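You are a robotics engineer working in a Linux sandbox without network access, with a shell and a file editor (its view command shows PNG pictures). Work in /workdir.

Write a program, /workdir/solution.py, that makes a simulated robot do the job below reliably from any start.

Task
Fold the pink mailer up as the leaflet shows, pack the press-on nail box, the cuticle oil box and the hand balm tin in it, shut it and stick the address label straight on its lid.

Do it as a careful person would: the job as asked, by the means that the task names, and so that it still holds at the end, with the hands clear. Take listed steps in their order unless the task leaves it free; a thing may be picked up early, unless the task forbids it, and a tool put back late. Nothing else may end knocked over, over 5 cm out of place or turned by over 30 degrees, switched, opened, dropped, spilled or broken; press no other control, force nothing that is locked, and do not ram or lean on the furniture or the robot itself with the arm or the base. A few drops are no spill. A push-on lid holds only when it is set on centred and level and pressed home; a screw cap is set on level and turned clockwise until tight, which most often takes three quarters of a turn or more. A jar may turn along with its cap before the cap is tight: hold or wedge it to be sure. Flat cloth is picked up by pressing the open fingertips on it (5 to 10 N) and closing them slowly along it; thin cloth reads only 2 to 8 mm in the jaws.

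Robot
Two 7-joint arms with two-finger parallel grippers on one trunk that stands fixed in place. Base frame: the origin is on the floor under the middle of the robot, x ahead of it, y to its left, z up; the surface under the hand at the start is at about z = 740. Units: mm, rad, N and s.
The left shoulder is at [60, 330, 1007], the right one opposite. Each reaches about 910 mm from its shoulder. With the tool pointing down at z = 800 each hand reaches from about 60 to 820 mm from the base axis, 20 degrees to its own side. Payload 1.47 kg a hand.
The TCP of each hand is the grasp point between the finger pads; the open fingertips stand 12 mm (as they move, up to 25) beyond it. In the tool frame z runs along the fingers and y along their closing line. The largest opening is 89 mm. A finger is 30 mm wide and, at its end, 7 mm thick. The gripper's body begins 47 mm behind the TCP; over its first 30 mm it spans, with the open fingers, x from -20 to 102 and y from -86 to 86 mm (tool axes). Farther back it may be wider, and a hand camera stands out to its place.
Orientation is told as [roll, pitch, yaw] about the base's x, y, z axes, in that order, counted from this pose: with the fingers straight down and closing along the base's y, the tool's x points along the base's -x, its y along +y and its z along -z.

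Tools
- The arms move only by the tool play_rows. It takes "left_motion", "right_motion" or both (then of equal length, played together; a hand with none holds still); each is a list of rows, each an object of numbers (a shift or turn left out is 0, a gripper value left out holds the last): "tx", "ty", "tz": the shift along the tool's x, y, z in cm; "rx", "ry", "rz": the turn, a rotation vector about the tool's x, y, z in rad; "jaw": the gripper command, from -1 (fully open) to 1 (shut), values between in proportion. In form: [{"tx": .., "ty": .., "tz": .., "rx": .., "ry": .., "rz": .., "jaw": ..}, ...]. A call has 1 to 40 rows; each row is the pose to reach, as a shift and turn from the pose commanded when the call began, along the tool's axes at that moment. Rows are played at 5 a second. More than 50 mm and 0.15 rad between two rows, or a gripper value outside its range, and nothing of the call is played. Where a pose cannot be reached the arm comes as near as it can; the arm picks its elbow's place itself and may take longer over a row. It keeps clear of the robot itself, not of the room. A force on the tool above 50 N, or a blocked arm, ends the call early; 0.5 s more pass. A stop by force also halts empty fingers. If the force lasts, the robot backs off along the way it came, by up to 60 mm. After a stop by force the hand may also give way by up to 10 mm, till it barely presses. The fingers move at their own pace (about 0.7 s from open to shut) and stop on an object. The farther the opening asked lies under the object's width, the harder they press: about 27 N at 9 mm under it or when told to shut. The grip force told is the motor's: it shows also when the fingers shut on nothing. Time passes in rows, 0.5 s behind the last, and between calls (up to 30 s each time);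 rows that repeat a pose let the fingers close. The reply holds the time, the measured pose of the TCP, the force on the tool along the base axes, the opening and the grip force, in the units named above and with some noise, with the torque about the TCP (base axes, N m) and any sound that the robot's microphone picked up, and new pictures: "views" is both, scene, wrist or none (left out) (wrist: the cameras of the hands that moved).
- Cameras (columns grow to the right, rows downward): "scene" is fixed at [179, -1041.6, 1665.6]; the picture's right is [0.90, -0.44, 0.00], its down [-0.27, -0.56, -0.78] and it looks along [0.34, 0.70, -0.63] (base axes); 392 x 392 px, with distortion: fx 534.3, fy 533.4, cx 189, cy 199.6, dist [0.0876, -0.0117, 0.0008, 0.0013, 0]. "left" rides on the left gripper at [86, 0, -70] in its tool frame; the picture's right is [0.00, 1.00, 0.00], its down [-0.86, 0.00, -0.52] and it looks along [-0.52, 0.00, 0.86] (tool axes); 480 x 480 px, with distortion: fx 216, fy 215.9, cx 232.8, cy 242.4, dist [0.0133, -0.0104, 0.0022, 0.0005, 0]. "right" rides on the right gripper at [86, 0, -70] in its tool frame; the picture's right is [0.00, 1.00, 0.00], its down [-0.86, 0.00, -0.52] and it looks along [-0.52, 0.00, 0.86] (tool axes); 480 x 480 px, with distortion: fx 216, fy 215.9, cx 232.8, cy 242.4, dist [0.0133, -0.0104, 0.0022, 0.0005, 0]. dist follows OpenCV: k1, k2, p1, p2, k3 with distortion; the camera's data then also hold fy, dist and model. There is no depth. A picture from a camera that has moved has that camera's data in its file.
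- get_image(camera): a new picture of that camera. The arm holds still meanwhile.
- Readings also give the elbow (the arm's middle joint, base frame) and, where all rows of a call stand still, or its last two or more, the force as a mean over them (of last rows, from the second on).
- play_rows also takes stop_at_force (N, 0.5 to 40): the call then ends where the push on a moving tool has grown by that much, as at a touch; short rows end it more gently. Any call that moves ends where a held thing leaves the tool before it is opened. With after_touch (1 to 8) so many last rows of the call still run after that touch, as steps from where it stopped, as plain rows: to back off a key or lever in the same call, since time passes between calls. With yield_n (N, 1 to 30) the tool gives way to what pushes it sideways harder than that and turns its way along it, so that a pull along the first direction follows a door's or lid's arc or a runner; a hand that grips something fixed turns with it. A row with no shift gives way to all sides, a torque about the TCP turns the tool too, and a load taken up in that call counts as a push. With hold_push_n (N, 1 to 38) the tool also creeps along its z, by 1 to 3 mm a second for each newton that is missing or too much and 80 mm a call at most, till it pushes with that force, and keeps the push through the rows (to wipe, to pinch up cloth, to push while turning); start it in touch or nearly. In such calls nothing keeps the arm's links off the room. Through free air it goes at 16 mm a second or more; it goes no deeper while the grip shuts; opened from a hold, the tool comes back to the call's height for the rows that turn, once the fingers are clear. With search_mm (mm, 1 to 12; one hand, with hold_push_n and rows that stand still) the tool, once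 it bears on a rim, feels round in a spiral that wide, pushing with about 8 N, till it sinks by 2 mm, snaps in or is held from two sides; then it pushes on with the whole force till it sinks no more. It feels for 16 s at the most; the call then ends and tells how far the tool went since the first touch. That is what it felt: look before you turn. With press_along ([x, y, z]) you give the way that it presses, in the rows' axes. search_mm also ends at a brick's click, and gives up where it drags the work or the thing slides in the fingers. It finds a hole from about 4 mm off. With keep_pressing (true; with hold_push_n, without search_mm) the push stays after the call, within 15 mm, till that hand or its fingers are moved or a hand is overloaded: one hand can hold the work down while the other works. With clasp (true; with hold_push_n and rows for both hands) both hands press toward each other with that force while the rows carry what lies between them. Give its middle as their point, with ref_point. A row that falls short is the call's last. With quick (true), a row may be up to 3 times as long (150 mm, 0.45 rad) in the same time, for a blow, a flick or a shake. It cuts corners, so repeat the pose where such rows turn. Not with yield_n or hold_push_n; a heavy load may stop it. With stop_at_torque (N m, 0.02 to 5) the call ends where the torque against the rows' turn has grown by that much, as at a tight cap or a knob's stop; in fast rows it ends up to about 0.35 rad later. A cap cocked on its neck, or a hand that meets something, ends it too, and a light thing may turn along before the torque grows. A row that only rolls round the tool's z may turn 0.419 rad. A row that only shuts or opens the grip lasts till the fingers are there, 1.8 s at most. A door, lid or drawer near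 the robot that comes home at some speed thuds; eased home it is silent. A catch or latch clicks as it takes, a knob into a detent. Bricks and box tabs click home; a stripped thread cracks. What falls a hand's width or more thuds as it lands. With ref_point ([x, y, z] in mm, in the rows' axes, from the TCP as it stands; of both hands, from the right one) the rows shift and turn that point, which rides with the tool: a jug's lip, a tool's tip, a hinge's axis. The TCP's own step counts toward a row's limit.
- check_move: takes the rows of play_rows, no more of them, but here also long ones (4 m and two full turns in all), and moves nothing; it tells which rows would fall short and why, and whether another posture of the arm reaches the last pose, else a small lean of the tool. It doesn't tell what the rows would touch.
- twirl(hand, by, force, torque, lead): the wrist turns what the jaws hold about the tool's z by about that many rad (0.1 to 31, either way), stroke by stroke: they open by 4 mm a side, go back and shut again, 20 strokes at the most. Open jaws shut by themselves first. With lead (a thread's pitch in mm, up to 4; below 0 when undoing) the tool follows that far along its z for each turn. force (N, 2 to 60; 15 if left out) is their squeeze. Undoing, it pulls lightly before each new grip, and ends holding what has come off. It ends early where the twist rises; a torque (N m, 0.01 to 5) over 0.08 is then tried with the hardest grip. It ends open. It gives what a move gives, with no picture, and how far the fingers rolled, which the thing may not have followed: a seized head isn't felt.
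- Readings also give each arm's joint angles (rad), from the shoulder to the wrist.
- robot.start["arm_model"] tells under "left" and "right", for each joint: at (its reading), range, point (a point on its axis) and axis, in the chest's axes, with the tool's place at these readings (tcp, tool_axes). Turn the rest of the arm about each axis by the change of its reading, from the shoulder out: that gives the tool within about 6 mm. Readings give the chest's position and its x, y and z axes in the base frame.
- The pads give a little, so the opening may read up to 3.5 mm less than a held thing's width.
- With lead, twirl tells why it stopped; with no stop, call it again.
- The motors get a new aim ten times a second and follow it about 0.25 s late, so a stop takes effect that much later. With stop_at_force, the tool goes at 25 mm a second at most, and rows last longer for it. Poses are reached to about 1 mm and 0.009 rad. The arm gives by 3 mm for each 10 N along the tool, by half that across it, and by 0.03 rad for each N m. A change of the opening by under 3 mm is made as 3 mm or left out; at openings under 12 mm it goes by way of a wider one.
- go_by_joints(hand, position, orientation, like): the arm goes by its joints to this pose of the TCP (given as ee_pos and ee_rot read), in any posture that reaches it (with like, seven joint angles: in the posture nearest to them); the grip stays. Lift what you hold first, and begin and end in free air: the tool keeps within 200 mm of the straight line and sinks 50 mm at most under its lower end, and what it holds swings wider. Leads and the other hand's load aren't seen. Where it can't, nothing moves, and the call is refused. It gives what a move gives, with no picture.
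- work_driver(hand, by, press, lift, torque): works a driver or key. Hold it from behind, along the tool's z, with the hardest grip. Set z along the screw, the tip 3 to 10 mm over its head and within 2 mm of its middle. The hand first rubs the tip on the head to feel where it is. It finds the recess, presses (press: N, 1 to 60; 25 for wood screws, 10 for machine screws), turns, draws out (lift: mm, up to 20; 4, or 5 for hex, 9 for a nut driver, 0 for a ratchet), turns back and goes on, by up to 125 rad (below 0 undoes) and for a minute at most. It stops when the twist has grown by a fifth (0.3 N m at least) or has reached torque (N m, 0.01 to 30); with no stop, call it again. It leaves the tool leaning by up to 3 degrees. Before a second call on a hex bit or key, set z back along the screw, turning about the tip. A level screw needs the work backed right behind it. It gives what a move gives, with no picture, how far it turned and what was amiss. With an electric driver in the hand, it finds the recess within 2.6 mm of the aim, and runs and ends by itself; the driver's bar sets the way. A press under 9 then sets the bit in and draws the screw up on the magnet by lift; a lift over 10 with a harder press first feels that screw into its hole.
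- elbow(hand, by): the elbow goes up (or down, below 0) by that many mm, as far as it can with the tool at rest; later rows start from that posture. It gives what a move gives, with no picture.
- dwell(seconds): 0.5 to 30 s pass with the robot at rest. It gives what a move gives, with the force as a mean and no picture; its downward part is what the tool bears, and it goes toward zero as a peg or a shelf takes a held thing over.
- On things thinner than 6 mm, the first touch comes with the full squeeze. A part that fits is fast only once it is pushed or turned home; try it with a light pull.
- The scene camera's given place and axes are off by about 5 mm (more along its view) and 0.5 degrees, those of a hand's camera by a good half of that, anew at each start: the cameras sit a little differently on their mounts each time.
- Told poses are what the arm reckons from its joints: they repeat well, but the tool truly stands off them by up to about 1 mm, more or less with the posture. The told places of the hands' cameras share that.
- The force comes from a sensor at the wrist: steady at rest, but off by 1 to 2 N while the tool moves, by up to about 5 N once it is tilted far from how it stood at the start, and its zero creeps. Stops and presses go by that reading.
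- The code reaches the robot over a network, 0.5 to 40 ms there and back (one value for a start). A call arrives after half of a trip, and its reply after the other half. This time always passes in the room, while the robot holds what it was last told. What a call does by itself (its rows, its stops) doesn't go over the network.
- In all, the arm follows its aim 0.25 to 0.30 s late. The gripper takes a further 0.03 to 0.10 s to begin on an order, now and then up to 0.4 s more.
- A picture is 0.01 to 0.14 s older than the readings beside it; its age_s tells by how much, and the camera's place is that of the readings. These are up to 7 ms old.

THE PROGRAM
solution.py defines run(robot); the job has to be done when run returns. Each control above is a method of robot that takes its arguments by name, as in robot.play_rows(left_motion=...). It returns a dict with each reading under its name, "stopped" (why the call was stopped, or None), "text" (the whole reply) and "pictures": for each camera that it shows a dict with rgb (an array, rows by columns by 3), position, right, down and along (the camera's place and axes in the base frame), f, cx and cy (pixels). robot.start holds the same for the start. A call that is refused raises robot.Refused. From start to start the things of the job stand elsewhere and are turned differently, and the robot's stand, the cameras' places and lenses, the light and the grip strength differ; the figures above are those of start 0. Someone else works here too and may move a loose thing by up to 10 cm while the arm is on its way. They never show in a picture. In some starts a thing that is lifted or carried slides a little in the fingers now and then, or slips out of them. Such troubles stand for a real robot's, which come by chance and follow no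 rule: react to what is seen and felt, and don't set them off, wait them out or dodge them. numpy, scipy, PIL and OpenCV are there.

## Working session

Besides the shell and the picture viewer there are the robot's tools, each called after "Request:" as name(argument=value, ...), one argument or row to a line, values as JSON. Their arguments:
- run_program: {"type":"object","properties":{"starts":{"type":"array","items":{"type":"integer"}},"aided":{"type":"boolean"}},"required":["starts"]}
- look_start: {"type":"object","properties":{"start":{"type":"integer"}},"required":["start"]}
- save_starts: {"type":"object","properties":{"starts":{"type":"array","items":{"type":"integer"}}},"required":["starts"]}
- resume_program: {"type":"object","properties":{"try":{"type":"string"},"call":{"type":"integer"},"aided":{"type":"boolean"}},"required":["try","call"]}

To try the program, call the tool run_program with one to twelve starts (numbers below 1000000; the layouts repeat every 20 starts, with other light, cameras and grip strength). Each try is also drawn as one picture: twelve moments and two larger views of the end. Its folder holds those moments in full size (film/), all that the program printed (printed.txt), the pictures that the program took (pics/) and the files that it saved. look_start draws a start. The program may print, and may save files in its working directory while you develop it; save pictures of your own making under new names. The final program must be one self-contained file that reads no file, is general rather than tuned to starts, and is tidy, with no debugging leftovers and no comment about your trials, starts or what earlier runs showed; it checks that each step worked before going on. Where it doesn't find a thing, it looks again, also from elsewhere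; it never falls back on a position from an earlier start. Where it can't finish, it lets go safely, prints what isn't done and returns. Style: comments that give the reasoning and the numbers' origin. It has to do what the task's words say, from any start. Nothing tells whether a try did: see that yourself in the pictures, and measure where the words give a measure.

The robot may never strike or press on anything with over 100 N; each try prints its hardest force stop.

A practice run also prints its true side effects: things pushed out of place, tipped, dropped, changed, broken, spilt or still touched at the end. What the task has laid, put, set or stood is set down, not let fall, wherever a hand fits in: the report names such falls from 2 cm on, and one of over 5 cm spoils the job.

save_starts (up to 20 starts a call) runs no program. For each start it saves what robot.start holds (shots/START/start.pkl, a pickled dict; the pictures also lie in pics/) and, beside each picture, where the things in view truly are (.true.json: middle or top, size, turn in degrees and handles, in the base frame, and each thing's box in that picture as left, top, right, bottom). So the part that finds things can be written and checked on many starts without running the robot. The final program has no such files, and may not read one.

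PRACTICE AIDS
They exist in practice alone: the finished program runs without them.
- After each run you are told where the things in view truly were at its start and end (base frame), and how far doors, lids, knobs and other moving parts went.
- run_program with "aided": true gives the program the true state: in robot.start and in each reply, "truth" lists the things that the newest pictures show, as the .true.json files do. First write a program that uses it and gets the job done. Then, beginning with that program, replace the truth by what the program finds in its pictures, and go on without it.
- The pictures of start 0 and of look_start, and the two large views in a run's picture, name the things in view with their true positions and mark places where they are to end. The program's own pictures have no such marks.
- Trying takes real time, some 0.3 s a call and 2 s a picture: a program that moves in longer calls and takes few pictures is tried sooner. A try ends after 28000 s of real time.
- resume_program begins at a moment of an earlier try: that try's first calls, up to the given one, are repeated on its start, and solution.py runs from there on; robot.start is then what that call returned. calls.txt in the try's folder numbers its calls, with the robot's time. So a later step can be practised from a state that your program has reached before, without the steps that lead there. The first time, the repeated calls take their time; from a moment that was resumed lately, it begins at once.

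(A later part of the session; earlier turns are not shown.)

```bash
cd /workdir && cat src/d_bench.py src/f_pack.py
```

```text
# ---------------------------------------------------------------- the bench

# The wrist's yaw, and how far ahead of, beside and above the blank's middle the hands look from.
SURVEY = [(25, 40, 150, 270), (110, 0, 175, 200), (190, -40, 150, 270), (270, 0, 150, 170), (280, 40, 110, 280)]


class Bench:
    """What is known of the table and the things on it, and the looking that keeps it up to date."""

    def __init__(self, robot):
        self.robot, self.arms = robot, Arms(robot)
        self.mounts = {side: np.zeros(6) for side in NAME}
        # Until the blank has been seen: the middle of the room that both hands reach.
        self.mailer = {**FLAT, "x": 520.0, "y": 0.0, "z": 740.0, "yaw": -90.0}
        self.edge, self.things, self.holder, self.packed = None, {}, None, []

    @property
    def box(self):
        return frame_of(self.mailer)

    def locked(self, side):
        return self.mailer["inner", side] > 90

    def look(self, *sides):
        return [View(self.robot.get_image(camera=NAME[side])["pictures"][NAME[side]], self.mounts[side])
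                for side in sides]

    def survey(self):
        """Find the blank, the table's edge and the other things, and calibrate both cameras.
        Seen with the wrist turned four ways and from two heights, the blank's known outline tells
        each camera's error from the blank's own place and from the height of the table."""
        def coarsely(views):
            model, score = search(views, mailer_shape, self.mailer, PINK, self.mailer["z"], 320,
                                  range(-150, -29, 4), cell=4)
            self.mailer = model if score > 0.6 else self.mailer

        coarsely([View(self.robot.start["pictures"][NAME[side]], self.mounts[side]) for side in NAME])
        missing = ["flat mailer"]
        for extra in (0, 30, 60):
            views, x, y = [], min(self.mailer["x"], 520), np.clip(self.mailer["y"], -120, 120)
            for yaw, ahead, aside, height in SURVEY:
                place = vec(x + ahead, y, self.mailer["z"] + height + extra)
                self.arms.fly({s: Pose(place - s * aside * Y, upright(s, yaw), 60) for s in NAME})
                for side in NAME:
                    self.arms.turn(side, yaw)
                views += self.look(LEFT, RIGHT)
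            coarsely(views)
            model, agreeing = fit(views, mailer_shape, self.mailer, dict(x=10, y=10, z=1, yaw=5), PINK,
                                  list(self.mounts.values()))
            if agreeing > 600:
                self.mailer, self.edge = model, table_edge(views, model)
                # The search covers all that the right hand reaches for the label, the left for the goods.
                for block, u in ((LABEL, 320), *((good, -280) for good in GOODS)):
                    x, y, z = self.box.point(u, 50, FEEDER.height * (block is LABEL))
                    self.things[block] = dict(x=x, y=y, z=z, yaw=-90.0)
                missing = [block.name for block in self.things if not self.find(block, views, 300)]
                if not missing:
                    return
        raise Trouble(f"not found: {', '.join(missing)}")

    def find(self, block, views, span):
        """Look for a thing up to `span` from where it was last seen, and tell if it is there."""
        model = self.things[block]
        yaws = [0] if block.round else range(-180, 0, 10)
        model, _ = search(views, block.shape, model, block.colour, model["z"] + block.height, span, yaws)
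        model, agreeing = fit(views, block.shape, model, dict(x=10, y=10, yaw=10), block.colour, spacing=4)
        found = agreeing > 0.3 * block.length and likeness(views, block.shape(model), block.colour) > 0.6
        if found:
            self.things[block] = model
        return found

    def see_mailer(self, sides, angles=None):
        """Measure the mailer's place and the named creases (name: how far off it may be)."""
        views, free = self.look(*sides), {"x": 5, "y": 5, "yaw": 3, **(angles or {})}
        for attempt in range(3):
            model, agreeing = fit(views, mailer_shape, self.mailer, free, PINK)
            if likeness(views, mailer_shape(model), PINK) > 0.85 and agreeing > 150:
                self.mailer = model
                return views
            # It isn't where it was left: search around, and then once more with new pictures.
            views = self.look(*sides) if attempt else views
            yaws = self.mailer["yaw"] + np.arange(-44, 45, 4)
            self.mailer, _ = search(views[:1], mailer_shape, self.mailer, PINK, self.mailer["z"], 130, yaws)
        raise Trouble("the mailer does not look as it should")

    def see_afresh(self):
        """Measure the mailer without relying on where it was, or on how its walls and lid stood."""
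        views, yaws = self.look(LEFT, RIGHT), self.mailer["yaw"] + np.arange(-44, 45, 4)
        for again in range(2):
            for side in NAME:
                if self.mailer["top", side]:
                    self.choose(views, [side_wall(side, LOCKED), side_wall(side, SPRUNG)])
            loose = ["lid"] if self.locked(LEFT) else ["front", "back", "lid"]
            self.try_angles(views, loose * 2)
            if likeness(views, mailer_shape(self.mailer), PINK) < 0.9:
                self.mailer, _ = search(views[:1], mailer_shape, self.mailer, PINK, self.mailer["z"], 130, yaws)
        self.see_mailer([LEFT, RIGHT], dict.fromkeys(loose, 10))

    def choose(self, views, changes):
        """Make the one of these changes to the mailer's model that the pictures agree with best."""
        self.mailer = max(({**self.mailer, **change} for change in changes),
                          key=lambda model: likeness(views, mailer_shape(model), PINK))

    def try_angles(self, views, names):
        """Find these creases' angles to 10 degrees, one after the other, wherever they stand."""
        for name in names:
            self.choose(views, [{name: float(deg)} for deg in range(90, -11, -10)])

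    def clear_hands(self):
        """Set down what is carried, let go of everything and wait beside the mailer."""
        arms, carrier = self.arms, self.arms.carrying
        arms.carrying = self.holder = None
        with suppress(Trouble, self.robot.Refused):
            if carrier:
                arms.move(carrier, arms.at[carrier].raised(self.mailer["z"] - arms.at[carrier].p[2]), stop_at_force=3)
        for side in NAME:
            with suppress(Trouble, self.robot.Refused):
                if arms.at[side].p[2] < self.mailer["z"] + 190:
                    arms.grip(side, min(arms.gap(side) + 22, OPEN), rows=4)
                    arms.move(side, arms.at[side].backed(70))
                self.hover(side, 270)

    def hover(self, side, yaw, gap=OPEN, spread=False):
        """Wait above the table, well beside the mailer: when the arm is put in order the hand swings
        by up to 90 mm inwards and 50 down, and its camera must still clear the lid."""
        now = self.arms.yaw(side)
        on_the_way = yaw if abs(now - yaw) < 90 else np.clip(now, 25, 280)
        self.arms.fly({side: Pose(self.box.point(side * 290, -30, 255), upright(side, on_the_way), gap)})
        self.arms.turn(side, yaw, spread)

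    def inspect(self, side, yaw, angles, spread=False, out=140):
        """Bring that hand's camera close and measure the mailer with both cameras."""
        if abs(self.arms.yaw(side) - yaw) > 45 or not self.arms.in_order(side, spread):
            self.hover(side, yaw, spread=spread)
        self.arms.fly({side: Pose(self.box.point(side * out, -20, 210), upright(side, yaw), OPEN)})
        return self.see_mailer([side, -side], angles)

    def roomiest(self, body, xs, wish, tall=(), low=()):
        """Where to put the mailer, square to the robot. The rectangles (u0, u1, v0, v1) of its `body`
        must keep off everything on the way there; of the room for the hands, `low` must be clear of
        everything and `tall` of the feeder. A nudge does the goods no harm, so they count less; with
        room to spare, the place nearest to `wish` wins."""
        places = np.stack(np.meshgrid(xs, np.arange(-220, 221, 5.0)), -1).reshape(-1, 2)
        cost = 0.003 * ((places - wish) ** 2).sum(1)
        now, label = self.box, frame_of(self.things[LABEL])
        feeder = dict(zip("xyz", label.point(0, FEEDER_BEHIND, -FEEDER.height)), yaw=label.yaw)
        for block, model in {**self.things, FEEDER: feeder}.items():
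            points, depths = block.border(model)[:, :2], []
            for t in (0.25, 0.5, 0.75, 1):
                offsets = points - (now.origin[:2] * (1 - t) + places * t)[:, None]
                u, v = (offsets @ rot(Z, now.yaw * (1 - t) - 90 * t)[:2, :2]).T
                room = [] if t < 1 else [*low] if block in GOODS else [*low, *tall]
                depths += [np.min([u - u0, u1 - u, v - v0, v1 - v], 0).max(0) for u0, u1, v0, v1 in body + room]
            cost += (0.1 if block in GOODS else 1.0) * np.maximum(np.max(depths, 0) + 15, 0) ** 2
        return Frame((*places[cost.argmin()], self.mailer["z"]), -90)

    def slide(self, side, goal):
        """Slide the mailer to `goal` with the hand that grips it, 1 mm up so that it doesn't bind."""
        pose = goal(self.box.local(self.arms.at[side]))
        self.arms.move(side, self.arms.at[side].raised(1), pose.raised(1), pose, step=20)
        self.mailer.update(x=goal.origin[0], y=goal.origin[1], yaw=goal.yaw)


def table_edge(views, blank):
    """The x of the table's front edge: where, before the blank, the dull floor turns to strongly
    coloured wood. Edges down on the floor shift from view to view, so only this one adds up."""
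    centre, half, cell, rise = (blank["x"] - 170, blank["y"]), 100, 2.0, 0
    for view in views:
        wood, colour, pink = (view.on_plane(image, centre, blank["z"], half, cell)
                              for image in (view.mask(WOOD), np.abs(view.chroma), view.mask(PINK)))
        step = (colour[3:] - colour[:-3]) / np.maximum(colour[3:], 30)
        rise += ((step > 0.25) & (wood[3:] > 0.9) & (colour[:-3] > 0) & (pink[:-3] < 0.5)).sum(1) * cell
    best = rise.argmax()
    near = np.abs(np.arange(len(rise)) - best) < 5
    if rise[best] < max(500, 1.5 * rise[~near].max()):
        raise Trouble("the table's edge was not found")
    return float(centre[0] + (np.average(np.flatnonzero(near), weights=rise[near]) + 1.5 - half) * cell)


# ---------------------------------------------------------------- packing
# The goods end side by side from u = -73 to 66, 10 mm clear of where the lid's wings come down. For
# each: u and v where it is lowered, and the hand's turn, which keeps it off the walls and the lid.

PLACES = {NAILS: (-34, 2, 0), OIL: (25, 4, 0), TIN: (41, 0, 55)}
LEANING = rot(Y, -8) @ DOWN                      # leans the hand away from the standing lid
TIP_HEIGHT = 5.0                                 # fingertips above a thing's underside
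TRAY_HEIGHT = 62.0


def place_tray(bench):
    """Slide the tray to where it stays, with room for the left hand to pick and for the right hand
    to lie level with the label, and let go of it."""
    take_side(bench, RIGHT)
    goal = bench.roomiest([(-100, 100, -60, 60)], tray_xs(bench), (450, -60),
                          tall=[(0, 400, -70, 20), (0, 190, -100, 90)], low=[(-270, 100, -130, 130)])
    bench.slide(RIGHT, goal)
    bench.arms.grip(RIGHT, 30, rows=4)
    bench.arms.move(RIGHT, bench.arms.at[RIGHT].raised(85))
    bench.holder = None
    bench.inspect(RIGHT, 270, {"back": 2, "lid": 4}, out=235)


def grasp(bench, good):
    """The grasp across the thing, of the possible turns the one that keeps the fingers clearest of
    its neighbours and the camera off the lid, and otherwise needs the least turning later."""
    model, box = bench.things[good], bench.box
    others = np.vstack([block.border(there) for block, there in bench.things.items() if block is not good])

    def pose(yaw):
        return tips_at(frame_of(model).point(0, 0, TIP_HEIGHT), rot(Z, yaw) @ LEANING, good.width)

    def cost(yaw):
        p, R, _ = pose(yaw)
        beside = np.abs((others - p) @ R)[:, :2] - (15, good.width / 2 + 20)
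        u, v, _ = box.R.T @ (p + R @ vec(86, 0, -70) - box.origin)
        to_lid = np.hypot(max(abs(u) - 135, 0), v - 61)
        return yaw + 100 * max(5 - beside.max(1).min(), 0) + 100 * max(45 - to_lid, 0)

    yaws = np.arange(30, 330, 10) if good.round else np.arange((model["yaw"] - 25) % 180 + 25, 330, 180)
    return pose(min(yaws, key=cost))


def locate(bench, good):
    """Find the thing again from straight above. If it has been moved, look wider from higher up."""
    for height, span in ((110, 40), (260, 200), (330, 350)):
        above = grasp(bench, good).raised(height).opened(min(good.width + 30, OPEN))
        bench.arms.fly({LEFT: bench.arms.eased(LEFT, above)})
        before = frame_of(bench.things[good]).origin
        if bench.find(good, bench.look(LEFT), span):
            return height == 110 and np.linalg.norm(frame_of(bench.things[good]).origin - before) < 15
    raise Trouble(f"the {good.name} was not found")


def pick(bench, good):
    """Take the thing off the table, and tell if that worked."""
    arms = bench.arms
    if not locate(bench, good):
        return False
    pose = grasp(bench, good).opened(good.width + 14)
    arms.fly({LEFT: pose.raised(good.height + 8)})
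    if not arms.move(LEFT, pose, stop_at_force=5):
        # 4 mm under its width is about the lightest grip that these jaws have.
        if abs(arms.grip(LEFT, good.width - 4) - good.width) < 3.6:
            return True
        arms.grip(LEFT, good.width + 14)
    arms.move(LEFT, arms.at[LEFT].raised(60))
    return False


def put_in(bench, good):
    """Carry the thing low over the table and round the lid, lift it over the side wall and set it
    down by touch."""
    arms = bench.arms
    u, v, turn = PLACES[good]

    def at(u, v, w, turn=turn):
        R = rot(Z, 90 + turn) @ LEANING
        return bench.box(tips_at((u, v, w + TIP_HEIGHT), R, good.width)).opened(None)

    arms.carrying = LEFT
    lifted = arms.at[LEFT].raised(30)
    arms.move(LEFT, lifted, lifted.shifted(bench.box.way(min(-260 - bench.box.local(lifted).p[0], 0), 0, 0)))
    arms.fly({LEFT: at(-260, -10, 30, max(turn, 30))})
    bench.see_mailer([RIGHT])
    over = TRAY_HEIGHT + 20
    arms.move(LEFT, at(-175, -5, over), at(u, v - 4, over), at(u, v, 35))
    if arms.reading(LEFT, "finger_force") < 4:
        raise Slipped()
    arms.move(LEFT, at(u, v, -2), stop_at_force=3)
    arms.carrying = None
    arms.grip(LEFT, good.width + 6, rows=4)
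    arms.move(LEFT, arms.at[LEFT].shifted(bench.box.way(0, -5, 85)))


def close_up(bench):
    """Push the two boxes together to the left: the fingers' room between them is needed for the tin."""
    def at(u, w):
        return bench.box(against(vec(u - MID, 0, w), X, aim((0.3, 0.14, -1), -Y)))

    start, end = PLACES[OIL][0] + OIL.width / 2 + 6, NAILS.width + OIL.width - 73
    bench.arms.move(LEFT, *[at(start, 90)] * 3, at(start, 10))
    bench.arms.move(LEFT, at(end, 10), at(end + 5, 10), step=5)
    bench.arms.move(LEFT, at(end + 5, 100))


def packed(bench, good, view):
    """Is the thing's colour seen in the tray, over a third of its size or more? Print takes the rest."""
    u, v = np.mgrid[-88:89, -56:57].reshape(2, -1)
    points = np.c_[u, v, np.full(len(u), CARD + good.height)] @ bench.box.R.T + bench.box.origin
    inside = sample(view.mask(good.colour), view.project(points)[None])[0] > 0.5
    if inside.sum() < good.length * good.width / 3:
        return False
    bench.things[good].update(zip("xy", points[inside].mean(0)))
    return True


def pack_goods(bench):
    arms, angles = bench.arms, {"back": 2, "lid": 4}
    bench.inspect(LEFT, 25, angles)
    for good in GOODS[len(bench.packed):]:
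        for attempt in range(7):
            if attempt == 0 or arms.at[LEFT].p[2] > bench.box.origin[2] + 200:
                bench.hover(LEFT, 25)
            if not pick(bench, good):
                continue
            try:
                put_in(bench, good)
                if good is OIL:
                    close_up(bench)
            except Slipped:
                arms.carrying = None
                bench.things[good].update(zip("xy", arms.at[LEFT].p))
                arms.move(LEFT, arms.at[LEFT].raised(90))
            if packed(bench, good, bench.inspect(LEFT, 25, angles)[0]):
                bench.packed.append(good)
                break
        else:
            raise Trouble(f"the {good.name} could not be packed")
```

```bash
cd /workdir && cat src/e_fold.py
```

```text
# ---------------------------------------------------------------- folding the tray
# A crease that is bent and let go keeps only about 0.57 of (bend - 10 degrees), so every panel is
# bent far past the angle at which it is to stay. All poses are worked out in the mailer's frame.

HELD_CARD = (1.5, 5.0)                           # the opening with one layer of card in the jaws
HELD_SIDE = (7.0, 12.0)                          # and with the three layers of a rolled side wall
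LID_AT = vec(0, 61.0, 60.3)                      # the lid's foot, with the back wall upright
FLAPS = [(-223, 223, -60, 60)]                   # room that the side panels take while they lie flat
WALLED = FLAPS + [(-150, 150, 60, 110)]          # with the back wall, its ears and the wings' feet
BLANK = FLAPS + [(-150, 150, -118, 118), (-136, 136, 118, 225), (-83, 83, 225, 283)]
# Corners of the shut fingers' end, from its middle: the pads, and the ribs on their backs.
FINGER_END = np.array([(i * x, j * y, z) for x, y, z in ((15, 6, 0), (8, 12.6, -7.5))
                       for i in (-1, 1) for j in (-1, 1)])


def holds(arms, side, limits=HELD_CARD):
    return limits[0] < arms.gap(side) < limits[1]


def against(point, normal, R):
    """Shut fingers that just touch the face of the card whose middle is at `point`."""
    return tips_at(point + normal * (MID + (-(FINGER_END @ R.T) @ normal).max()), R, 0)


def push_to_edge(bench):
    """Flat card can't be picked off the table, so slide the blank until its front wall overhangs
    the edge by 34 mm. Fingertips pressed on it slip as readily as it does; instead they stand on the
    table in the two corners behind the side panels, which also turns it square."""
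    arms = bench.arms

    def behind(frame, room, w):
        # The lean lifts the cameras over the feeder.
        return {s: arms.eased(s, frame(tips_at((s * 174, 62 + room, w), aim((s * 0.12, 0, -1), s * X), 0)))
                for s in NAME}

    def paths(*stops):
        return {s: [stop[s] for stop in stops] for s in NAME}

    for attempt in range(6):
        box, goal = bench.box, bench.roomiest(BLANK, [bench.edge + 84], (0, bench.mailer["y"]))
        shift, turn = goal.origin - box.origin, goal.yaw - box.yaw
        if shift[0] > -6 and abs(turn) < 4:
            return
        arms.fly(behind(box, 8, 120))
        bench.see_mailer([LEFT, RIGHT])
        if np.linalg.norm(bench.box.origin - box.origin) > 5:
            continue
        arms.play(paths(behind(box, 8, 3.5)))
        n = int(np.hypot(np.linalg.norm(shift), 3 * turn) / 8) + 2
        way = [behind(Frame(box.origin + shift * t, box.yaw + turn * t), 0, 2.5) for t in np.linspace(0, 1, n)]
        arms.play(paths(*[behind(box, 8, 2.5)] * 4, *way, way[-1]), hold_push_n=4)
        arms.play(paths(behind(goal, 5, 10), behind(goal, 5, 120)))
        bench.mailer.update(x=goal.origin[0], y=goal.origin[1], yaw=goal.yaw)
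        bench.see_mailer([LEFT, RIGHT])
    raise Trouble("the blank could not be slid to the table's edge")


def wall_grip(side, wall, gap):
    """Jaws 24 mm deep astride the front wall, which stands at `wall` degrees. The hand tilts 20 degrees
    to its own side, so that both hands fit on the wall."""
    c, s = cos_sin(wall)
    w = max(MID + WALL_V * s - 24, 10)
    return tips_at((side * 31, -WALL_V - c * (WALL_V + w / s) / 2, w), aim((-side * 0.364, 0, -1), side * X), gap)


def take_wall(bench, side):
    """Grip the front wall from above and free the other hand. The closing jaws draw the wall upright,
    and rise with its edge, which would stick on the pad."""
    arms = bench.arms
    if bench.holder == side:
        return
    bench.inspect(side, 270, {"front": 25})
    box, wall = bench.box, min(bench.mailer["front"], 90)
    if wall < 25:
        raise Trouble("the front wall does not stand up")
    arms.fly({side: box(wall_grip(side, wall, 70)).backed(60)})
    arms.move(side, *[box(wall_grip(side, wall, gap)) for gap in (70, 55, 40)],
              *[box(wall_grip(side, a, 24 / np.tan(np.radians(a)))) for a in np.linspace(max(wall, 35), 90, 5)],
              *[box(wall_grip(side, 90, 0))] * 2)
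    if not holds(arms, side, (1.5, 8)):
        raise Trouble("the front wall could not be gripped")
    if bench.holder:
        let_go(bench, bench.holder)
    else:
        arms.move(side, arms.at[side].raised(-16), step=2, stop_at_force=3)
        arms.ease(side)
    bench.holder, bench.mailer["front"] = side, 88.0


def take_side(bench, side):
    """Grip a rolled side wall from above, unless that hand has kept hold of it."""
    arms = bench.arms
    if bench.holder == side:
        return
    bench.inspect(side, 25, {"lid": 4}, spread=True)
    pose = bench.box(tips_at((side * EAR_U, -15, 30), aim(-Z, -Y), 0))
    arms.fly({side: pose.raised(70).opened(36)})
    arms.move(side, pose.opened(36))
    arms.grip(side, 0)
    if not holds(arms, side, HELD_SIDE):
        raise Trouble(f"the {NAME[side]} wall could not be gripped")
    bench.holder = side


def let_go(bench, side):
    bench.arms.grip(side, 25, rows=4)
    bench.arms.move(side, bench.arms.at[side].backed(70))


def pin(bench, side, u, v):
    """Hold the card down with the shut fingertips, leaning out of the other hand's way."""
    pose = bench.arms.eased(side, bench.box(tips_at((u, v, 12), aim((-0.4 * side, -0.3, -1), side * X), 0)))
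    bench.arms.fly({side: pose.raised(35)})
    bench.arms.move(side, pose)
    bench.arms.press(side, 25, keep=True)


def wall_push(side, u, wall):
    """Shut fingers under the front wall, 40 mm from its crease. They lean by 32 degrees, so up to
    58 the wall's edge rides on them, and from there on their tips push its face."""
    c, s = cos_sin(wall)
    along, outward = vec(0, -c, s), vec(0, -s, -c)
    crease, R = vec(u, -WALL_V, MID), aim((0, np.tan(np.radians(32)), -1), -side * X)
    if wall > 58:
        return against(crease + along * 40, outward, R)
    back = np.cross(X, R[:, 2])
    return tips_at(crease + along * 58.5 + outward * MID - back * 12.6 + R[:, 2] * 30, R, 0)


def raise_front_wall(bench):
    """One hand pins the floor. The other reaches under the overhanging wall and pushes it over to
    135 degrees, which leaves it at 65. Then it can be taken from above."""
    arms = bench.arms
    if bench.mailer["front"] > 30:
        return take_wall(bench, LEFT)
    push_to_edge(bench)
    # The farther hand pushes, on the far part of the wall: a nearer arm would have to fold up.
    # The pin stands in line with the push, or the blank would turn about it.
    box, side = bench.box, LEFT if bench.mailer["y"] < 0 else RIGHT
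    u = np.clip(box.origin[1] - side * 60, -60, 60)
    under = box(wall_push(side, u, -10))
    bench.hover(side, 90, 0)
    pin(bench, -side, u, 35)
    arms.fly({side: under.shifted(box.way(0, -40, 70))})
    path = [box(wall_push(side, u, a)) for a in (*range(-10, 136, 5), 135, *range(120, 59, -15))]
    arms.move(side, under.shifted(box.way(0, -30, 0)), *path, path[-1].backed(70))
    arms.move(-side, arms.at[-side].backed(50))
    for hand in (side, -side):
        bench.hover(hand, 270)
    bench.mailer["front"] = 65.0
    take_wall(bench, LEFT)


def crease_back_wall(bench):
    """The long lid hangs on the back wall and would give first, so the crease is made from the other
    side: the lid is pinned and the floor swung over the back wall by the front wall, to 145 degrees,
    where the ears meet the side panels. Set down again, the wall stands at about 60 degrees."""
    arms = bench.arms
    take_wall(bench, LEFT)
    bench.see_mailer([RIGHT, LEFT], {"front": 5})
    grip = bench.box.local(arms.at[LEFT]).turned(-X, vec(0, -WALL_V, MID), 90 - bench.mailer["front"])
    # Near enough for the hand to reach over, with the crease on the table and clear of the leaflet.
    x = np.clip(400, bench.edge - 40, bench.edge + 20)
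    here = bench.roomiest(BLANK, [x], (x, np.clip(bench.mailer["y"], -60, 20)), tall=[(-223, 223, 60, 165)])

    def swung(box, floor, wall, lift=0.0):
        return box(grip.turned(-X, vec(0, -WALL_V, MID), wall - 90)
                   .turned(-X, vec(0, WALL_V, MID), floor)).raised(lift)

    def wall(floor):
        return np.interp(floor, (0, 100, 145), (90, -10, -25))      # keeps the hand nearly upright

    bench.slide(LEFT, here)
    # From 25 degrees on, a lid that an earlier swing has left standing lies low enough to be pinned.
    arms.move(LEFT, *[swung(here, a, wall(a)) for a in range(5, 26, 5)])
    pin(bench, RIGHT, 60, 180)
    arms.move(LEFT, *[swung(here, a, wall(a)) for a in range(30, 121, 5)])
    # Past the upright the crease can no longer skid through under the hand, and the pin can go.
    away = arms.at[RIGHT].backed(30)
    arms.move(RIGHT, away, away.shifted(here.way(150, -20, 120)))
    arms.move(LEFT, *[swung(here, a, wall(a), -1) for a in (*range(125, 146, 5), 145, 145)])
    arms.move(LEFT, *[swung(here, a, wall(a), (145 - a) / 6) for a in range(140, 94, -5)],
              *[swung(here, a, max(-10, 90 - 1.25 * a), min(8, a / 10)) for a in range(90, -1, -5)])
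    bench.mailer["back"] = 60.0
    if not holds(arms, LEFT):
        raise Trouble("the front wall slipped out of the fingers")
    bench.slide(LEFT, place_for_ears(bench, LEFT))
    bench.inspect(RIGHT, 270, {"back": 10, "lid": 4, "front": 4})
    if bench.mailer["back"] < 50:
        raise Trouble("the back wall does not stand up")


def tray_xs(bench):
    """From where the whole floor lies on the table to a little behind that."""
    return bench.edge + np.arange(65, 131, 5.0)


def place_for_ears(bench, side):
    """The right hand needs room by the feeder; the left one for getting under the left panel later."""
    if side == RIGHT:
        return bench.roomiest(WALLED, tray_xs(bench), (450, -40), tall=[(0, 290, -110, 90), (0, 265, 90, 145)])
    return bench.roomiest(WALLED, tray_xs(bench), (450, -80), low=[(-255, 0, -40, 10)])


def ear_push(side, end, wall, ear, lean, out=34, up=22, forward=0):
    """Shut fingers behind the ear of that wall, `out` from its crease and `up` along the wall."""
    c, s = cos_sin(wall)
    along, inward = vec(0, end * c, s), vec(0, -end * s, c)
    c, s = cos_sin(ear)
    point = vec(side * EAR_U, end * WALL_V, MID) + along * up + (side * X * c + inward * s) * out
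    R = aim(-Z - side * X * np.tan(np.radians(lean)) + Y * np.tan(np.radians(forward)), -Y)
    return against(point, side * X * s - inward * c, R)


def fold_ears(bench, side):
    """Sweep both ears of one side round to 170 degrees, which leaves them at about 85. The hand
    comes back the same way, so that it doesn't brush them open."""
    arms = bench.arms
    take_wall(bench, -side)
    bench.slide(-side, place_for_ears(bench, side))
    bench.inspect(side, 25, {"back": 5, "lid": 4, "front": 4}, spread=True)
    box, wall = bench.box, bench.mailer["back"]
    sweep = (*range(-10, 171, 12), 170, *range(150, 69, -20))

    def front(ear):
        return arms.eased(side, box(ear_push(side, FRONT, 90, ear, 15)))

    def back(ear):
        # The hand starts out sideways to get in under the wing, and ends leaning away from the lid.
        return box(ear_push(side, BACK, wall, ear, np.interp(ear, (45, 100), (40, 15)),
                            np.interp(ear, (0, 60), (42, 34)), np.interp(ear, (0, 60), (22, 18)),
                            np.interp(ear, (45, 100), (0, 10 + max(0, wall - 65)))))

    arms.fly({side: front(-20).raised(70)})
    arms.move(side, front(-20), *map(front, sweep), front(70).raised(60))
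    beside = back(-15).shifted(box.way(side * 32, 0, 25))
    arms.move(side, beside.shifted(box.way(0, -60, 30)), beside, back(-15))
    arms.move(side, *map(back, sweep), back(70).shifted(box.way(side * 30, -30, 60)))
    bench.mailer.update(ears(side, 85.0))
    # An ear that still stands out takes up 2 % of the picture's pink.
    views = bench.inspect(side, 25, {"back": 5, "lid": 4}, spread=True, out=235)[:1]
    folded, flat = (likeness(views, mailer_shape({**bench.mailer, **ears(side, deg)}), PINK) for deg in (85, 0))
    if flat > folded + 0.01:
        bench.mailer.update(ears(side, 0.0))
        raise Trouble(f"the {NAME[side]} ears did not stay folded")


def square_walls(bench):
    """A side panel only rolls over ears whose walls stand upright, so the right hand must hold both
    walls at once, by the tips of both right ears. Pulled upright and let go, the back wall stops 10
    degrees higher than before, and then the tips are just near enough for one grip. Pushed down, the
    pads slide on the front ear and take the back ear along."""
    arms = bench.arms
    take_wall(bench, LEFT)
    bench.slide(LEFT, place_for_ears(bench, LEFT))
    bench.inspect(RIGHT, 25, {"back": 5, "lid": 4, "front": 4}, spread=True)
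    box, leaning = bench.box, bench.mailer["back"]

    def on_back_ear(wall, u, gap):
        return box(tips_at((u, 22, 22), aim((0, 0.3, -1), -Y), gap).turned(X, vec(0, WALL_V, MID), wall - 90))

    def on_tips(tips, gap, lean=3):
        return box(tips_at(tips, aim((0, np.tan(np.radians(lean)), -1), -Y), gap))

    closing = np.linspace(EAR_U + 3, EAR_U, 5)
    arms.fly({RIGHT: on_back_ear(leaning, closing[0], 30).backed(55)})
    arms.move(RIGHT, on_back_ear(leaning, closing[0], 30), *[on_back_ear(leaning, u, 0) for u in closing])
    if not holds(arms, RIGHT):
        raise Trouble("the right back ear could not be gripped")
    arms.move(RIGHT, *[on_back_ear(a, EAR_U, 0) for a in (*np.linspace(leaning, 88, 6), 88)])
    arms.move(RIGHT, *[on_back_ear(a, EAR_U, 0) for a in (84, 80, 76, 72, 72)])
    arms.grip(RIGHT, 26, rows=4)
    arms.move(RIGHT, on_tips((closing[0], 6, 30), 26), *[on_tips((u, 6, 30), 0) for u in closing])
    # Rocking keeps the pads sliding. If the robot stops the hand as it lands on the floor, it is there.
    with suppress(Trouble):
        arms.move(RIGHT, *[on_tips((EAR_U, np.interp(row, (6, 14), (6, -1)), 30), 0, lean)
                           for row, lean in enumerate((3, 7, 11, 7) * 4 + (3,))], hold_push_n=38)
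    # Now the front ear is jammed down and its wall leans in by 2 degrees, where the side wall's top has
    # only 1.5 to spare. So the hand ends tipped back on the fingertips' rear corner, which lifts that
    # ear by 2 mm; its body then leans the lid back by about 10 degrees.
    landed = box.local(arms.at[RIGHT]).backed(-tip_length(0)).p
    arms.move(RIGHT, *[on_tips(landed, 0, lean) for lean in (7, 11, 7, 3) * 2 + (1, -1, -3, -5, -5)], hold_push_n=35)
    arms.ease(RIGHT)
    if not holds(arms, RIGHT):
        raise Trouble("the right ears could not be gripped")
    let_go(bench, LEFT)
    bench.holder = None
    bench.mailer.update({"back": 89.0, "front": 88.0, "lid": -10.0, **ears(RIGHT, 90.0)})
    bench.try_angles(bench.inspect(LEFT, 25, {"back": 5, "lid": 4}, spread=True), ["front"])
    if bench.mailer["back"] < 83 or bench.mailer["front"] < 60:
        raise Trouble("the walls do not stand upright")
    bench.mailer["front"] = 88.0


def lean_lid_back(bench):
    """A side panel rises only 4 mm in front of the lid's wing, so the lid must not lean forward.
    Pushed back by 20 degrees, it stays at about 5."""
    def at(lid):
        c, s = cos_sin(lid)
        return bench.box(against(LID_AT + vec(-50, -100 * s, 100 * c), -Y, aim((0, 0.25, -1), -Y)))

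    bench.arms.fly({LEFT: at(18).raised(30)})
    bench.arms.move(LEFT, *map(at, (18, *range(12, -21, -4), *range(-20, 19, 6))))
    bench.mailer["lid"] = -5.0


# The fingertips' ways round a side panel: u, w, the hand's lean and its opening. Open fingers give way
# when pushed on their backs, so shut ones first raise the panel and crease its top over the ears.
# Then the outer finger backs the outer wall while the inner one draws the far half down inside.
CREASE = [(206, 9.5, 45, 0), (182, 54, 45, 0), (144, 86, 45, 0), (104, 98, 45, 0), (81, 94, 45, 0),
          (67, 81, 45, 0), (61, 65, 45, 0), (63, 55, 45, 0)]
ROLL = [(175, 62, 52, 46), (94, 68.5, 52, 46), (81.7, 54, 35, 47), (80.4, 40.3, 20, 41), (84, 33, 10, 31),
        (85, 24, 4, 29), (86, 16, 0, 30)]


def roll_side(bench, side):
    """Roll a side panel over the ears until its tabs click into the floor, and keep hold of it."""
    arms = bench.arms
    bench.inspect(side, 25, {"back": 3, "lid": 4, "front": 3}, spread=True)
    box, held = bench.box, arms.at[-side]

    def at(u, w, lean, gap):
        c, s = cos_sin(lean)
        return box(tips_at((side * u, -15, w), aim((-side * s, 0, -c), -Y), gap))

    arms.fly({side: at(262, 90, 45, 0)})
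    if not bench.mailer["top", side]:
        # The other hand tips the tray by 5.5 degrees: the panel's end rises 30 mm, room for the fingers.
        tipped = held.turned(box.way(0, -side, 0), box.point(-side * OUTER_U, 0, 0), 5.5)
        arms.play({side: [at(262, 60, 45, 0), at(226, 9.5, 45, 0), at(*CREASE[0]), at(*CREASE[0])],
                   -side: [tipped, tipped, tipped, held]})
        arms.move(side, *[at(*key) for key in (*between(CREASE, 3), CREASE[-1], *CREASE[:1:-1])], at(175, 80, 52, 0))
    bench.mailer.update(side_wall(side, SPRUNG))
    arms.heard = ""
    arms.move(side, *[at(*key) for key in (ROLL[0], *between(ROLL, 4))])
    # Two pinches bend the inner wall home, and its tabs catch in their slots. A push on the wall's
    # top seats them.
    for u in (EAR_U - 5, EAR_U):
        arms.move(side, *[at(u, 14, 0, 0)] * 8, *[at(u, 14, 0, 36)] * 5)
    arms.move(side, at(EAR_U, 90, 0, 36), *[at(EAR_U, 90, 0, 0)] * 3, at(EAR_U, 70, 0, 0))
    arms.press(side, 15)
    arms.move(side, at(EAR_U, 90, 0, 0), *[at(EAR_U, 90, 0, 36)] * 2)
    if "click" not in arms.heard:
        raise Trouble(f"the {NAME[side]} wall did not lock")
    bench.mailer.update({**side_wall(side, LOCKED), **ears(side, 90.0)})
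    arms.move(side, at(EAR_U, 30, 0, 36))
    arms.grip(side, 0)
    if not holds(arms, side, HELD_SIDE):
        raise Trouble(f"the {NAME[side]} wall could not be gripped")
    arms.grip(-side, 30, rows=4)
    arms.move(-side, arms.at[-side].raised(85))
    bench.holder = side


def fold_right_ears(bench):
    fold_ears(bench, RIGHT)


def fold_left_ears(bench):
    fold_ears(bench, LEFT)


def roll_left_side(bench):
    if not bench.locked(LEFT):
        square_walls(bench)
        lean_lid_back(bench)
        roll_side(bench, LEFT)


def roll_right_side(bench):
    if bench.locked(RIGHT):
        return
    take_side(bench, LEFT)
    # The right hand works from far out, so it needs room beside or before the feeder.
    bench.slide(LEFT, bench.roomiest([(-100, 223, -60, 60)], tray_xs(bench), (450, 40),
                                     tall=[(0, 370, -130, 45)], low=[(0, 255, -60, 60)]))
    roll_side(bench, RIGHT)
```

```bash
cd /workdir && cat src/g_shut.py src/h_label.py
```

```text
# ---------------------------------------------------------------- shutting

LID_LENGTH = LID_V - BACK_V


def slanted(side):
    """Fingers pointing in and down from that side, closing across the standing lid."""
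    return aim((-side, 0, -1), side * X)


def wing_sweep(side, wing):
    """Shut fingers behind a wing of the standing lid, 32 mm from its crease."""
    c, s = cos_sin(wing)
    return against(vec(side * (WING_U + 32 * c), LID_AT[1] - 32 * s, 128), vec(side * s, c, 0), slanted(side))


def wing_pinch(side, wing):
    """Open jaws with one finger on the wing and the other behind the lid, ready to squeeze."""
    c, s = cos_sin(wing)
    turn = rot(Z, side * np.interp(wing, (100, 150), (25, 0)))
    R, across, normal = turn @ slanted(side), turn @ Y, vec(side * s, c, 0)
    front = vec(side * (WING_U + 26 * c), LID_AT[1] - 26 * s, 122) + normal * (MID + 15 * abs(R[:, 0] @ normal))
    gap = (LID_AT[1] + np.interp(wing, (100, 150), (18, 4)) - front[1]) / across[1]
    return tips_at(front + across * gap / 2, R, gap)


def flap_sweep(side, flap):
    """Shut fingers behind the tuck flap of the standing lid, 34 mm from its crease."""
    c, s = cos_sin(flap)
    point = LID_AT + vec(side * 10, 0.5 - 34 * s, LID_LENGTH + 34 * c)
    return against(point, vec(0, c, s), aim(-Z, side * X))


def closing_side(bench):
    """The hand on whose side the mailer stands has the reach to work over its middle."""
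    return LEFT if bench.mailer["y"] > 0 else RIGHT


def hold_lid(bench, side, u, w):
    arms, hold = bench.arms, bench.box(tips_at((side * u, LID_AT[1], w), slanted(side), 0))
    arms.fly({side: hold.backed(90).opened(40)})
    arms.move(side, hold.opened(40))
    arms.grip(side, 0)
    if not holds(arms, side):
        raise Trouble("the lid could not be gripped")


def release_lid(bench, side):
    bench.arms.grip(side, 30, rows=4)
    bench.arms.move(side, bench.arms.at[side].backed(90))


def fold_flap(bench):
    """Sweep the tuck flap round to 160 degrees, which leaves it at 78: still springy enough to hold
    the lid shut against the front wall. The other hand holds the lid under the flap's way."""
    arms, box, side = bench.arms, bench.box, closing_side(bench)
    hold_lid(bench, -side, 74, 112)
    path = [box(flap_sweep(side, a)) for a in (-20, *range(-10, 161, 10), 160, *range(140, 39, -20))]
    arms.move(side, arms.at[side].raised(90))
    arms.fly({side: path[0].raised(50)})
    arms.move(side, *path, path[-1].raised(30), path[-1].shifted(box.way(side * 150, 30, 60)))
    bench.mailer["flap"] = 78.0
    release_lid(bench, -side)


def fold_wing(bench, side):
    """Sweep a wing round, and then squeeze it flat on the lid and keep it so."""
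    arms, box = bench.arms, bench.box
    sweep = [box(wing_sweep(side, a)) for a in (-25, *range(-10, 150, 12), 150, 150, *range(130, 59, -20))]
    for attempt in range(3):
        if not bench.mailer["wing", side]:
            arms.fly({side: sweep[0].shifted(box.way(side * 60, 0, 60))})
            arms.move(side, *sweep, sweep[-1].shifted(box.way(side * 50, 0, 50)))
        arms.fly({side: box(wing_pinch(side, 65)).backed(70)})
        arms.move(side, *[box(wing_pinch(side, a)) for a in (65, *range(72, 161, 8))],
                  *[box(tips_at((side * (WING_U - 24), LID_AT[1] - 2, 122), slanted(side), 0))] * 5)
        bench.mailer["wing", side] = 100.0 * holds(arms, side, (5, 12))
        if bench.mailer["wing", side]:
            return
        release_lid(bench, side)
    raise Trouble("the lid's wing could not be squeezed flat")


def crease_lid(bench):
    """Fold the tuck flap and both wings far enough to stay inside the walls. The mailer is light, so
    one hand always holds the lid; for a wing as far in as the fingers go, or the twist would pry them
    open. The right wing, squeezed for longer because it is the second hold, stays at 103 degrees and
    the left one at 92."""
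    arms, side = bench.arms, closing_side(bench)
    if bench.mailer["lid"] > 60:
        return
    bench.hover(-side, 270)
    bench.inspect(side, 270, {"back": 2, "lid": 4})
    if not bench.mailer["flap"]:
        fold_flap(bench)
    if not bench.mailer["wing", RIGHT]:
        hold_lid(bench, LEFT, 62, 126)
    fold_wing(bench, RIGHT)
    release_lid(bench, LEFT)
    fold_wing(bench, LEFT)
    release = {s: [bench.box(wing_pinch(s, a)) for a in range(160, 79, -20)] for s in NAME}
    arms.play({s: path + [path[-1].backed(70)] for s, path in release.items()})


def cage(side, lid, flap, out):
    """Jaws over the crease between lid and tuck flap, with the lid `lid` degrees short of shut: the
    rear fingertip is on the lid, the front one on the flap, `out` from the crease."""
    c, s = cos_sin(lid)
    crease, normal = vec(side * 10, 59.5 - LID_LENGTH * c, LID_AT[2] + LID_LENGTH * s), vec(0, s, c)
    tilt = rot(X, -0.7 * max(0, lid - flap / 2))
    c, s = cos_sin(lid - flap)
    front = crease + vec(0, -c, s) * out + vec(0, s, c) * MID
    gap = (MID - (front - crease) @ normal) / (tilt @ Y @ normal)
    return tips_at(front + tilt @ Y * gap / 2, aim(tilt @ -Z, side * X), gap)


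def lid_push(side, lid):
    """The rear fingertip on the lid near its front edge, the front one clear of the front wall."""
    c, s = cos_sin(lid)
    front = 59.5 - LID_LENGTH * c - 14
    rear = 59.5 - (LID_LENGTH - 50) * c + MID * s
    w = LID_AT[2] + (LID_LENGTH - 50) * s + MID * c
    return tips_at((side * 10, (front + rear) / 2, w), aim(-Z, side * X), rear - front)


# How far the lid is short of shut, the flap's fold, and the front finger's place on the flap. The
# flap is bent in past square just while its end passes the front wall.
CLOSING = [(86, 72, 30), (70, 80, 32), (50, 90, 30), (35, 102, 28), (24, 106, 24), (17, 102, 19)]


def lid_is_home(bench, side):
    """Press the lid down near its front edge and let it up slowly: let go at once, it would spring
    out. Pictures from above can't tell its last few degrees, but the height of a light touch does."""
    arms, box = bench.arms, bench.box
    over = box(tips_at((side * 10, -35, TRAY_HEIGHT + 12), aim(-Z, side * X), 0))
    arms.move(side, arms.at[side].raised(20), *[over.raised(15)] * 3, over)
    for newtons in (8, 18):
        arms.press(side, newtons)
        arms.move(side, arms.at[side].raised(12), step=1.5)
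        arms.move(side, over.raised(-15), stop_at_force=1.5)
        ajar = arms.measured(side).p[2] - over.raised(-12).p[2]
        if ajar < 5:
            break
    arms.move(side, arms.at[side].raised(6), step=1.5)
    arms.move(side, arms.at[side].raised(60))
    return ajar < 5


def shut_lid(bench):
    arms, side = bench.arms, closing_side(bench)
    bench.hover(-side, 270)
    bench.inspect(side, 270, {"back": 2, "lid": 6, "flap": 8, ("wing", LEFT): 8, ("wing", RIGHT): 8})
    if bench.mailer["lid"] < 60:
        box = bench.box
        # The jaws come down wide enough for a lid that leans back, and draw it forward as they close.
        leaning = max(94 - bench.mailer["back"] - bench.mailer["lid"], 0)
        over = arms.eased(side, box(cage(side, 86, 66, 30)))
        over = over.opened(min(over.gap + 16 + 2 * LID_LENGTH * np.radians(leaning), OPEN))
        arms.move(side, arms.at[side].raised(50))
        arms.fly({side: arms.eased(side, over.raised(45))})
        path = [arms.eased(side, box(cage(side, *key))) for key in (CLOSING[0], *between(CLOSING, 4))]
        arms.move(side, over, over.opened(over.gap / 2 + path[0].gap / 2), *path)
        arms.move(side, *[box(lid_push(side, a)) for a in (14, 11, 8, 6, 4, 2, 1, 0, -1, -2, -3)], stop_at_force=15)
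        if arms.measured(side).p[2] > box(lid_push(side, 5)).p[2]:
            # Lifted straight, the jaws would take the mailer with them.
            arms.move(side, *[pose.opened(OPEN) for pose in path[::-2]], over.raised(30).opened(OPEN))
            raise Trouble("the lid stood on a wall")
        arms.move(side, arms.at[side].raised(15), step=5)
        bench.mailer.update({"lid": 90.0, "flap": 90.0, ("wing", LEFT): 90.0, ("wing", RIGHT): 90.0})
    if not lid_is_home(bench, side):
        raise Trouble("the lid did not stay shut")


# ---------------------------------------------------------------- the label
# The label's frame is like the mailer's: u along its length, v towards the feeder. It is handled as
# three stiff thirds that bend at u = 16 and u = -16. A straight pull would drag the feeder along;
# peeled from its right end it comes off with a few newtons.

THIRD = LABEL.length / 3
BEND = vec(THIRD / 2, 0, 0)
PINCH = vec(34, -27, 0)                          # on the strip that stands out from the feeder
ON_LID = (20, 0, 62.5)                           # the label's middle, as the leaflet shows it


def label_grip(skew, roll, bend=BEND, gap=0):
    """Level fingers, turned by `skew` from the label's length, on its right third. That is rolled
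    up by `roll` about its bend, and the bend is then brought to `bend`."""
    level = tips_at(PINCH, rot(Z, -skew) @ aim(-X, Y), 0)
    return level.turned(-Y, BEND, roll).shifted(bend - BEND).opened(gap)


def skew_for(bench):
    """A feeder that stands far off is only reached from somewhat nearer the robot."""
    label, shoulder = frame_of(bench.things[LABEL]), bench.arms.shoulder[RIGHT]
    return next((skew for skew in range(0, 30, 5)
                 if np.linalg.norm(label(label_grip(skew, 0)).backed(WRIST + 35).p - shoulder) < REACH[1]), 30)


def arc(centre_u, radius, deg):
    c, s = cos_sin(deg)
    return vec(centre_u + radius * c, 0, radius * s)


def hanging_label_shape(model):
    """The label hanging from the fingers, with its thirds sloping down by three angles."""
    frame, ends = frame_of(model), [BEND + arc(0, THIRD, model["held"]), BEND]
    for slope in (model["middle"], model["free"]):
        ends.append(ends[-1] - arc(0, THIRD, slope))
    ends, half = np.array(ends) @ frame.R.T + frame.origin, frame.way(0, LABEL.width / 2, 0)
    return [vec(a - half, a + half, b + half, b - half) for a, b in zip(ends, ends[1:])]


def peel_label(bench):
    """Take the label off the feeder, and tell the skew of the grip."""
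    arms = bench.arms
    for attempt in range(4):
        was = frame_of(bench.things[LABEL])
        arms.fly({RIGHT: arms.eased(RIGHT, was(tips_at((0, -10, 120 + 50 * attempt), aim(-Z, Y), 24)))})
        views = bench.look(RIGHT)
        if not bench.find(LABEL, views, 200):
            continue
        label, skew = frame_of(bench.things[LABEL]), skew_for(bench)
        arms.fly({RIGHT: label(label_grip(skew, 40, gap=24)).raised(60)})
        views += bench.look(RIGHT)
        model, agreeing = fit(views, LABEL.shape, bench.things[LABEL], dict(x=3, y=3, z=1, yaw=2), WHITE, spacing=4)
        if agreeing < 200:
            continue
        bench.things[LABEL], label = model, frame_of(model)
        pinch = label(label_grip(skew, 0, gap=24))
        arms.move(RIGHT, pinch.backed(35).raised(50))
        if arms.move(RIGHT, pinch.backed(35), pinch, stop_at_force=8):
            arms.move(RIGHT, pinch.backed(35), pinch.backed(35).raised(80))
            continue
        arms.grip(RIGHT, 0)
        arms.carrying = RIGHT
        second = arc(-THIRD / 2, THIRD, 40)
        bends = [arc(-THIRD / 2, THIRD, a) for a in np.linspace(0, 40, 13)]
        bends += [second + arc(-THIRD, THIRD, a) for a in np.linspace(0, 40, 13)]
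        arms.move(RIGHT, *[label(label_grip(skew, a)) for a in range(4, 41, 4)],
                  *[label(label_grip(skew, 40, bend)) for bend in bends])
        arms.move(RIGHT, arms.at[RIGHT].raised(40))
        return skew
    raise Trouble("the label was not found")


def lay_label(bench):
    """Lay the label on the lid with the right hand, and take it from there with the left."""
    arms = bench.arms
    bench.hover(RIGHT, 270)
    bench.inspect(LEFT, 270, {})
    skew = peel_label(bench)
    bench.see_mailer([LEFT])
    lid = Frame(bench.box.point(*ON_LID), bench.box.yaw)
    arms.fly({RIGHT: lid(label_grip(skew, 10, BEND + 70 * Z)), LEFT: lid(tips_at((-30, 0, 150), aim(-Z, -X), 60))})
    views = bench.look(LEFT)
    model = dict(zip("xyz", lid.point(0, 0, 70)), yaw=lid.yaw, held=10.0, middle=22.0, free=30.0)
    model, agreeing = fit(views, hanging_label_shape, model, dict(x=4, y=4, yaw=5, middle=10, free=10), WHITE, spacing=4)
    if agreeing < 100:
        arms.carrying = None
        raise Trouble("the label is not in the fingers")
    # Lay the hand's path so that the label as it really hangs, not as it was meant to, lands square.
    seen = Frame((model["x"], model["y"], lid.origin[2]), model["yaw"])

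    def laying(roll, bend):
        return lid(seen.local(lid(label_grip(skew, roll, bend))))

    # The free end touches first; the bend then swings down about it, so that the label lies flat.
    arms.play({RIGHT: [laying(10, arc(-48, 63.8, 26) + 6 * Z)], LEFT: [lid(dab(-THIRD, 70))]})
    arms.move(RIGHT, *[laying(np.interp(a, (3, 26), (40, 10)), arc(-48, 63.8, a)) for a in range(26, -1, -2)])
    arms.move(LEFT, lid(dab(-THIRD, 5)))
    arms.press(LEFT, 10, keep=True)
    arms.carrying = None
    arms.grip(RIGHT, 8, rows=4)
    away = arms.at[RIGHT].backed(35)
    arms.move(RIGHT, away, step=8)
    arms.move(RIGHT, away.backed(40).raised(120))
    arms.move(LEFT, arms.at[LEFT].raised(12), step=1.5)


def dab(u, w, gap=0):
    return tips_at((u, 0, w), aim((0.35, 0, -1), -X), gap)


def rub_label(bench):
    """Dab each third down, in the middle and with parted fingertips along both edges; the fingers'
    aim 4 mm under the lid makes about 12 N. Then measure how the label lies."""
    arms, lid = bench.arms, Frame(bench.box.point(*ON_LID), bench.box.yaw)
    arms.fly({LEFT: lid(dab(-THIRD, 12))})
    for gap in (0, 36):
        arms.move(LEFT, *[lid(dab(u, w, gap)) for u in (-THIRD, 0, THIRD) for w in (12, 12, 4, -4, -4, -4, 0, 3, 12)])
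    arms.move(LEFT, lid(tips_at((-30, 0, 150), aim(-Z, -X), 60)))
    views = bench.see_mailer([LEFT])
    model = dict(zip("xyz", bench.box.point(*ON_LID)), yaw=bench.box.yaw)
    model, agreeing = fit(views, LABEL.shape, model, dict(x=5, y=5, yaw=5), WHITE, spacing=4)
    if agreeing < 120 or abs(model["yaw"] - bench.box.yaw) > 5:
        raise Trouble("the label does not lie flat and straight")
```

```bash
cd /workdir && cat f.sh && sh f.sh 078_90 "==== STEP 1 " 30 260
```

```text
# f.sh run from [n]
python3 lc.py "$1" "$2" ${3:-999} 2>/dev/null | sed -E 's/ q\[[^]]*\]//g; s/ hand=.*//; s/ t=[0-9.]+ +/ /' | cut -c1-${4:-200}
==== STEP 1 raise the front wall call 17
ROOM [ 513.7 -115.   739.5]
#18 push_to_edge:824/fly l5r5   |l[714 18 886] F[0 0 1] w0.0/23 |r[592 -301 884] F[0 0 0] w0.0/22 T (592 -117 741 -112 0)
FIT pink mailer agree 954 like 0.99 [0.99, 0.99] x=591.0 y=-117.6 yaw=-112.2 ERR [-1.  -0.6 -0.2] 
#21 push_to_edge:828 l3r3  !! stopped in row 3 (left hand): the force on the tool passed its limit at 50 N (the readings are from after the stop) |l[712 20 766] F[-1 0 2] w0.0/0 |r[590 -304 769] F[0 0 0] w0.0/23 T (591 -117 741 -112 0)
TROUBLE a move was stopped: stopped in row 3 (left hand): the force on the tool passed its limit at 50 N (the readings are from after the stop); the commanded pose is now the measured one
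#24 clear_hands:720/grip l4   |l[714 20 768] F[0 0 3] w22.0/0 T (589 -117 742 -111 0)
#25 clear_hands:721 l2   |l[697 18 834] F[0 0 1] w22.0/0 T (587 -117 742 -110 0)
#26 clear_hands:722/hover/fly l5   |l[672 163 993] F[0 0 0] w88.7/0
#27 clear_hands:720/grip r4   |r[591 -304 769] F[0 0 0] w22.0/0 T (584 -115 742 -111 0)
#28 clear_hands:721 r2   |r[594 -295 839] F[0 0 0] w22.0/0
#29 clear_hands:722/hover/fly r5   |r[454 -374 995] F[0 0 0] w88.7/0
FIT pink mailer agree 1377 like 0.98 [0.96, 0.99] x=583.2 y=-115.3 yaw=-111.2 front=1.1 back=-1.0 lid=1.2 ERR [-0.8 -0.3 -0.2] 
==== STEP 1 raise the front wall call 33
ROOM [ 513.7 -115.   739.5]
#34 push_to_edge:824/fly l5r5   |l[706 22 883] F[0 0 0] w0.0/23 |r[588 -300 885] F[0 0 0] w0.0/20
FIT pink mailer agree 1011 like 0.99 [0.99, 0.99] x=583.6 y=-115.4 yaw=-111.2 ERR [-0.4 -0.4 -0.2] 
#37 push_to_edge:828 l3r3   |l[708 21 766] F[0 0 0] w0.0/22 |r[587 -300 768] F[0 0 0] w0.0/20
#38 push_to_edge:831 l18r18 push=4  |l[578 56 766] F[3 -1 5] w0.0/22 |r[577 -286 766] F[1 -2 4] w0.0/20 T (515 -116 742 -90 0)
#39 push_to_edge:832 l4r4   |l[580 56 881] F[0 0 -1] w0.0/23 |r[580 -286 881] F[0 0 -1] w0.0/20 T (514 -116 742 -90 0)
FIT pink mailer agree 981 like 0.99 [0.99, 0.99] x=513.0 y=-116.2 yaw=-89.7 ERR [-1.  -0.2  0.3] 
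ROOM [ 513.7 -115.   739.5]
#42 raise_front_wall:922/hover/fly l5   |l[482 174 996] F[0 0 0] w0.0/22
#43 raise_front_wall:922/hover/turn:261 go_by_joints 
#44 pin:893/fly r6   |r[556 -68 810] F[0 0 -1] w0.0/20
#45 pin:894 r1   |r[555 -69 774] F[0 0 0] w0.0/19
#46 pin:895/press r6 push=25 keepTrue  |r[557 -68 770] F[-9 -5 26] w0.0/22 T (515 -115 741 -90 0)
#47 raise_front_wall:924/fly l8   |l[347 -61 788] F[0 1 0] w0.0/23
#48 raise_front_wall:926 l40   |l[371 -61 849] F[0 0 0] w0.0/23 |r[562 -67 770] F[-2 -2 26] w0.0/22 T FW=59.9 (520 -115 741 -90 0)
#49 raise_front_wall:927 r2   |r[568 -86 798] F[0 0 0] w0.0/20 T FW=59.8 (518 -118 742 -89 0)
```

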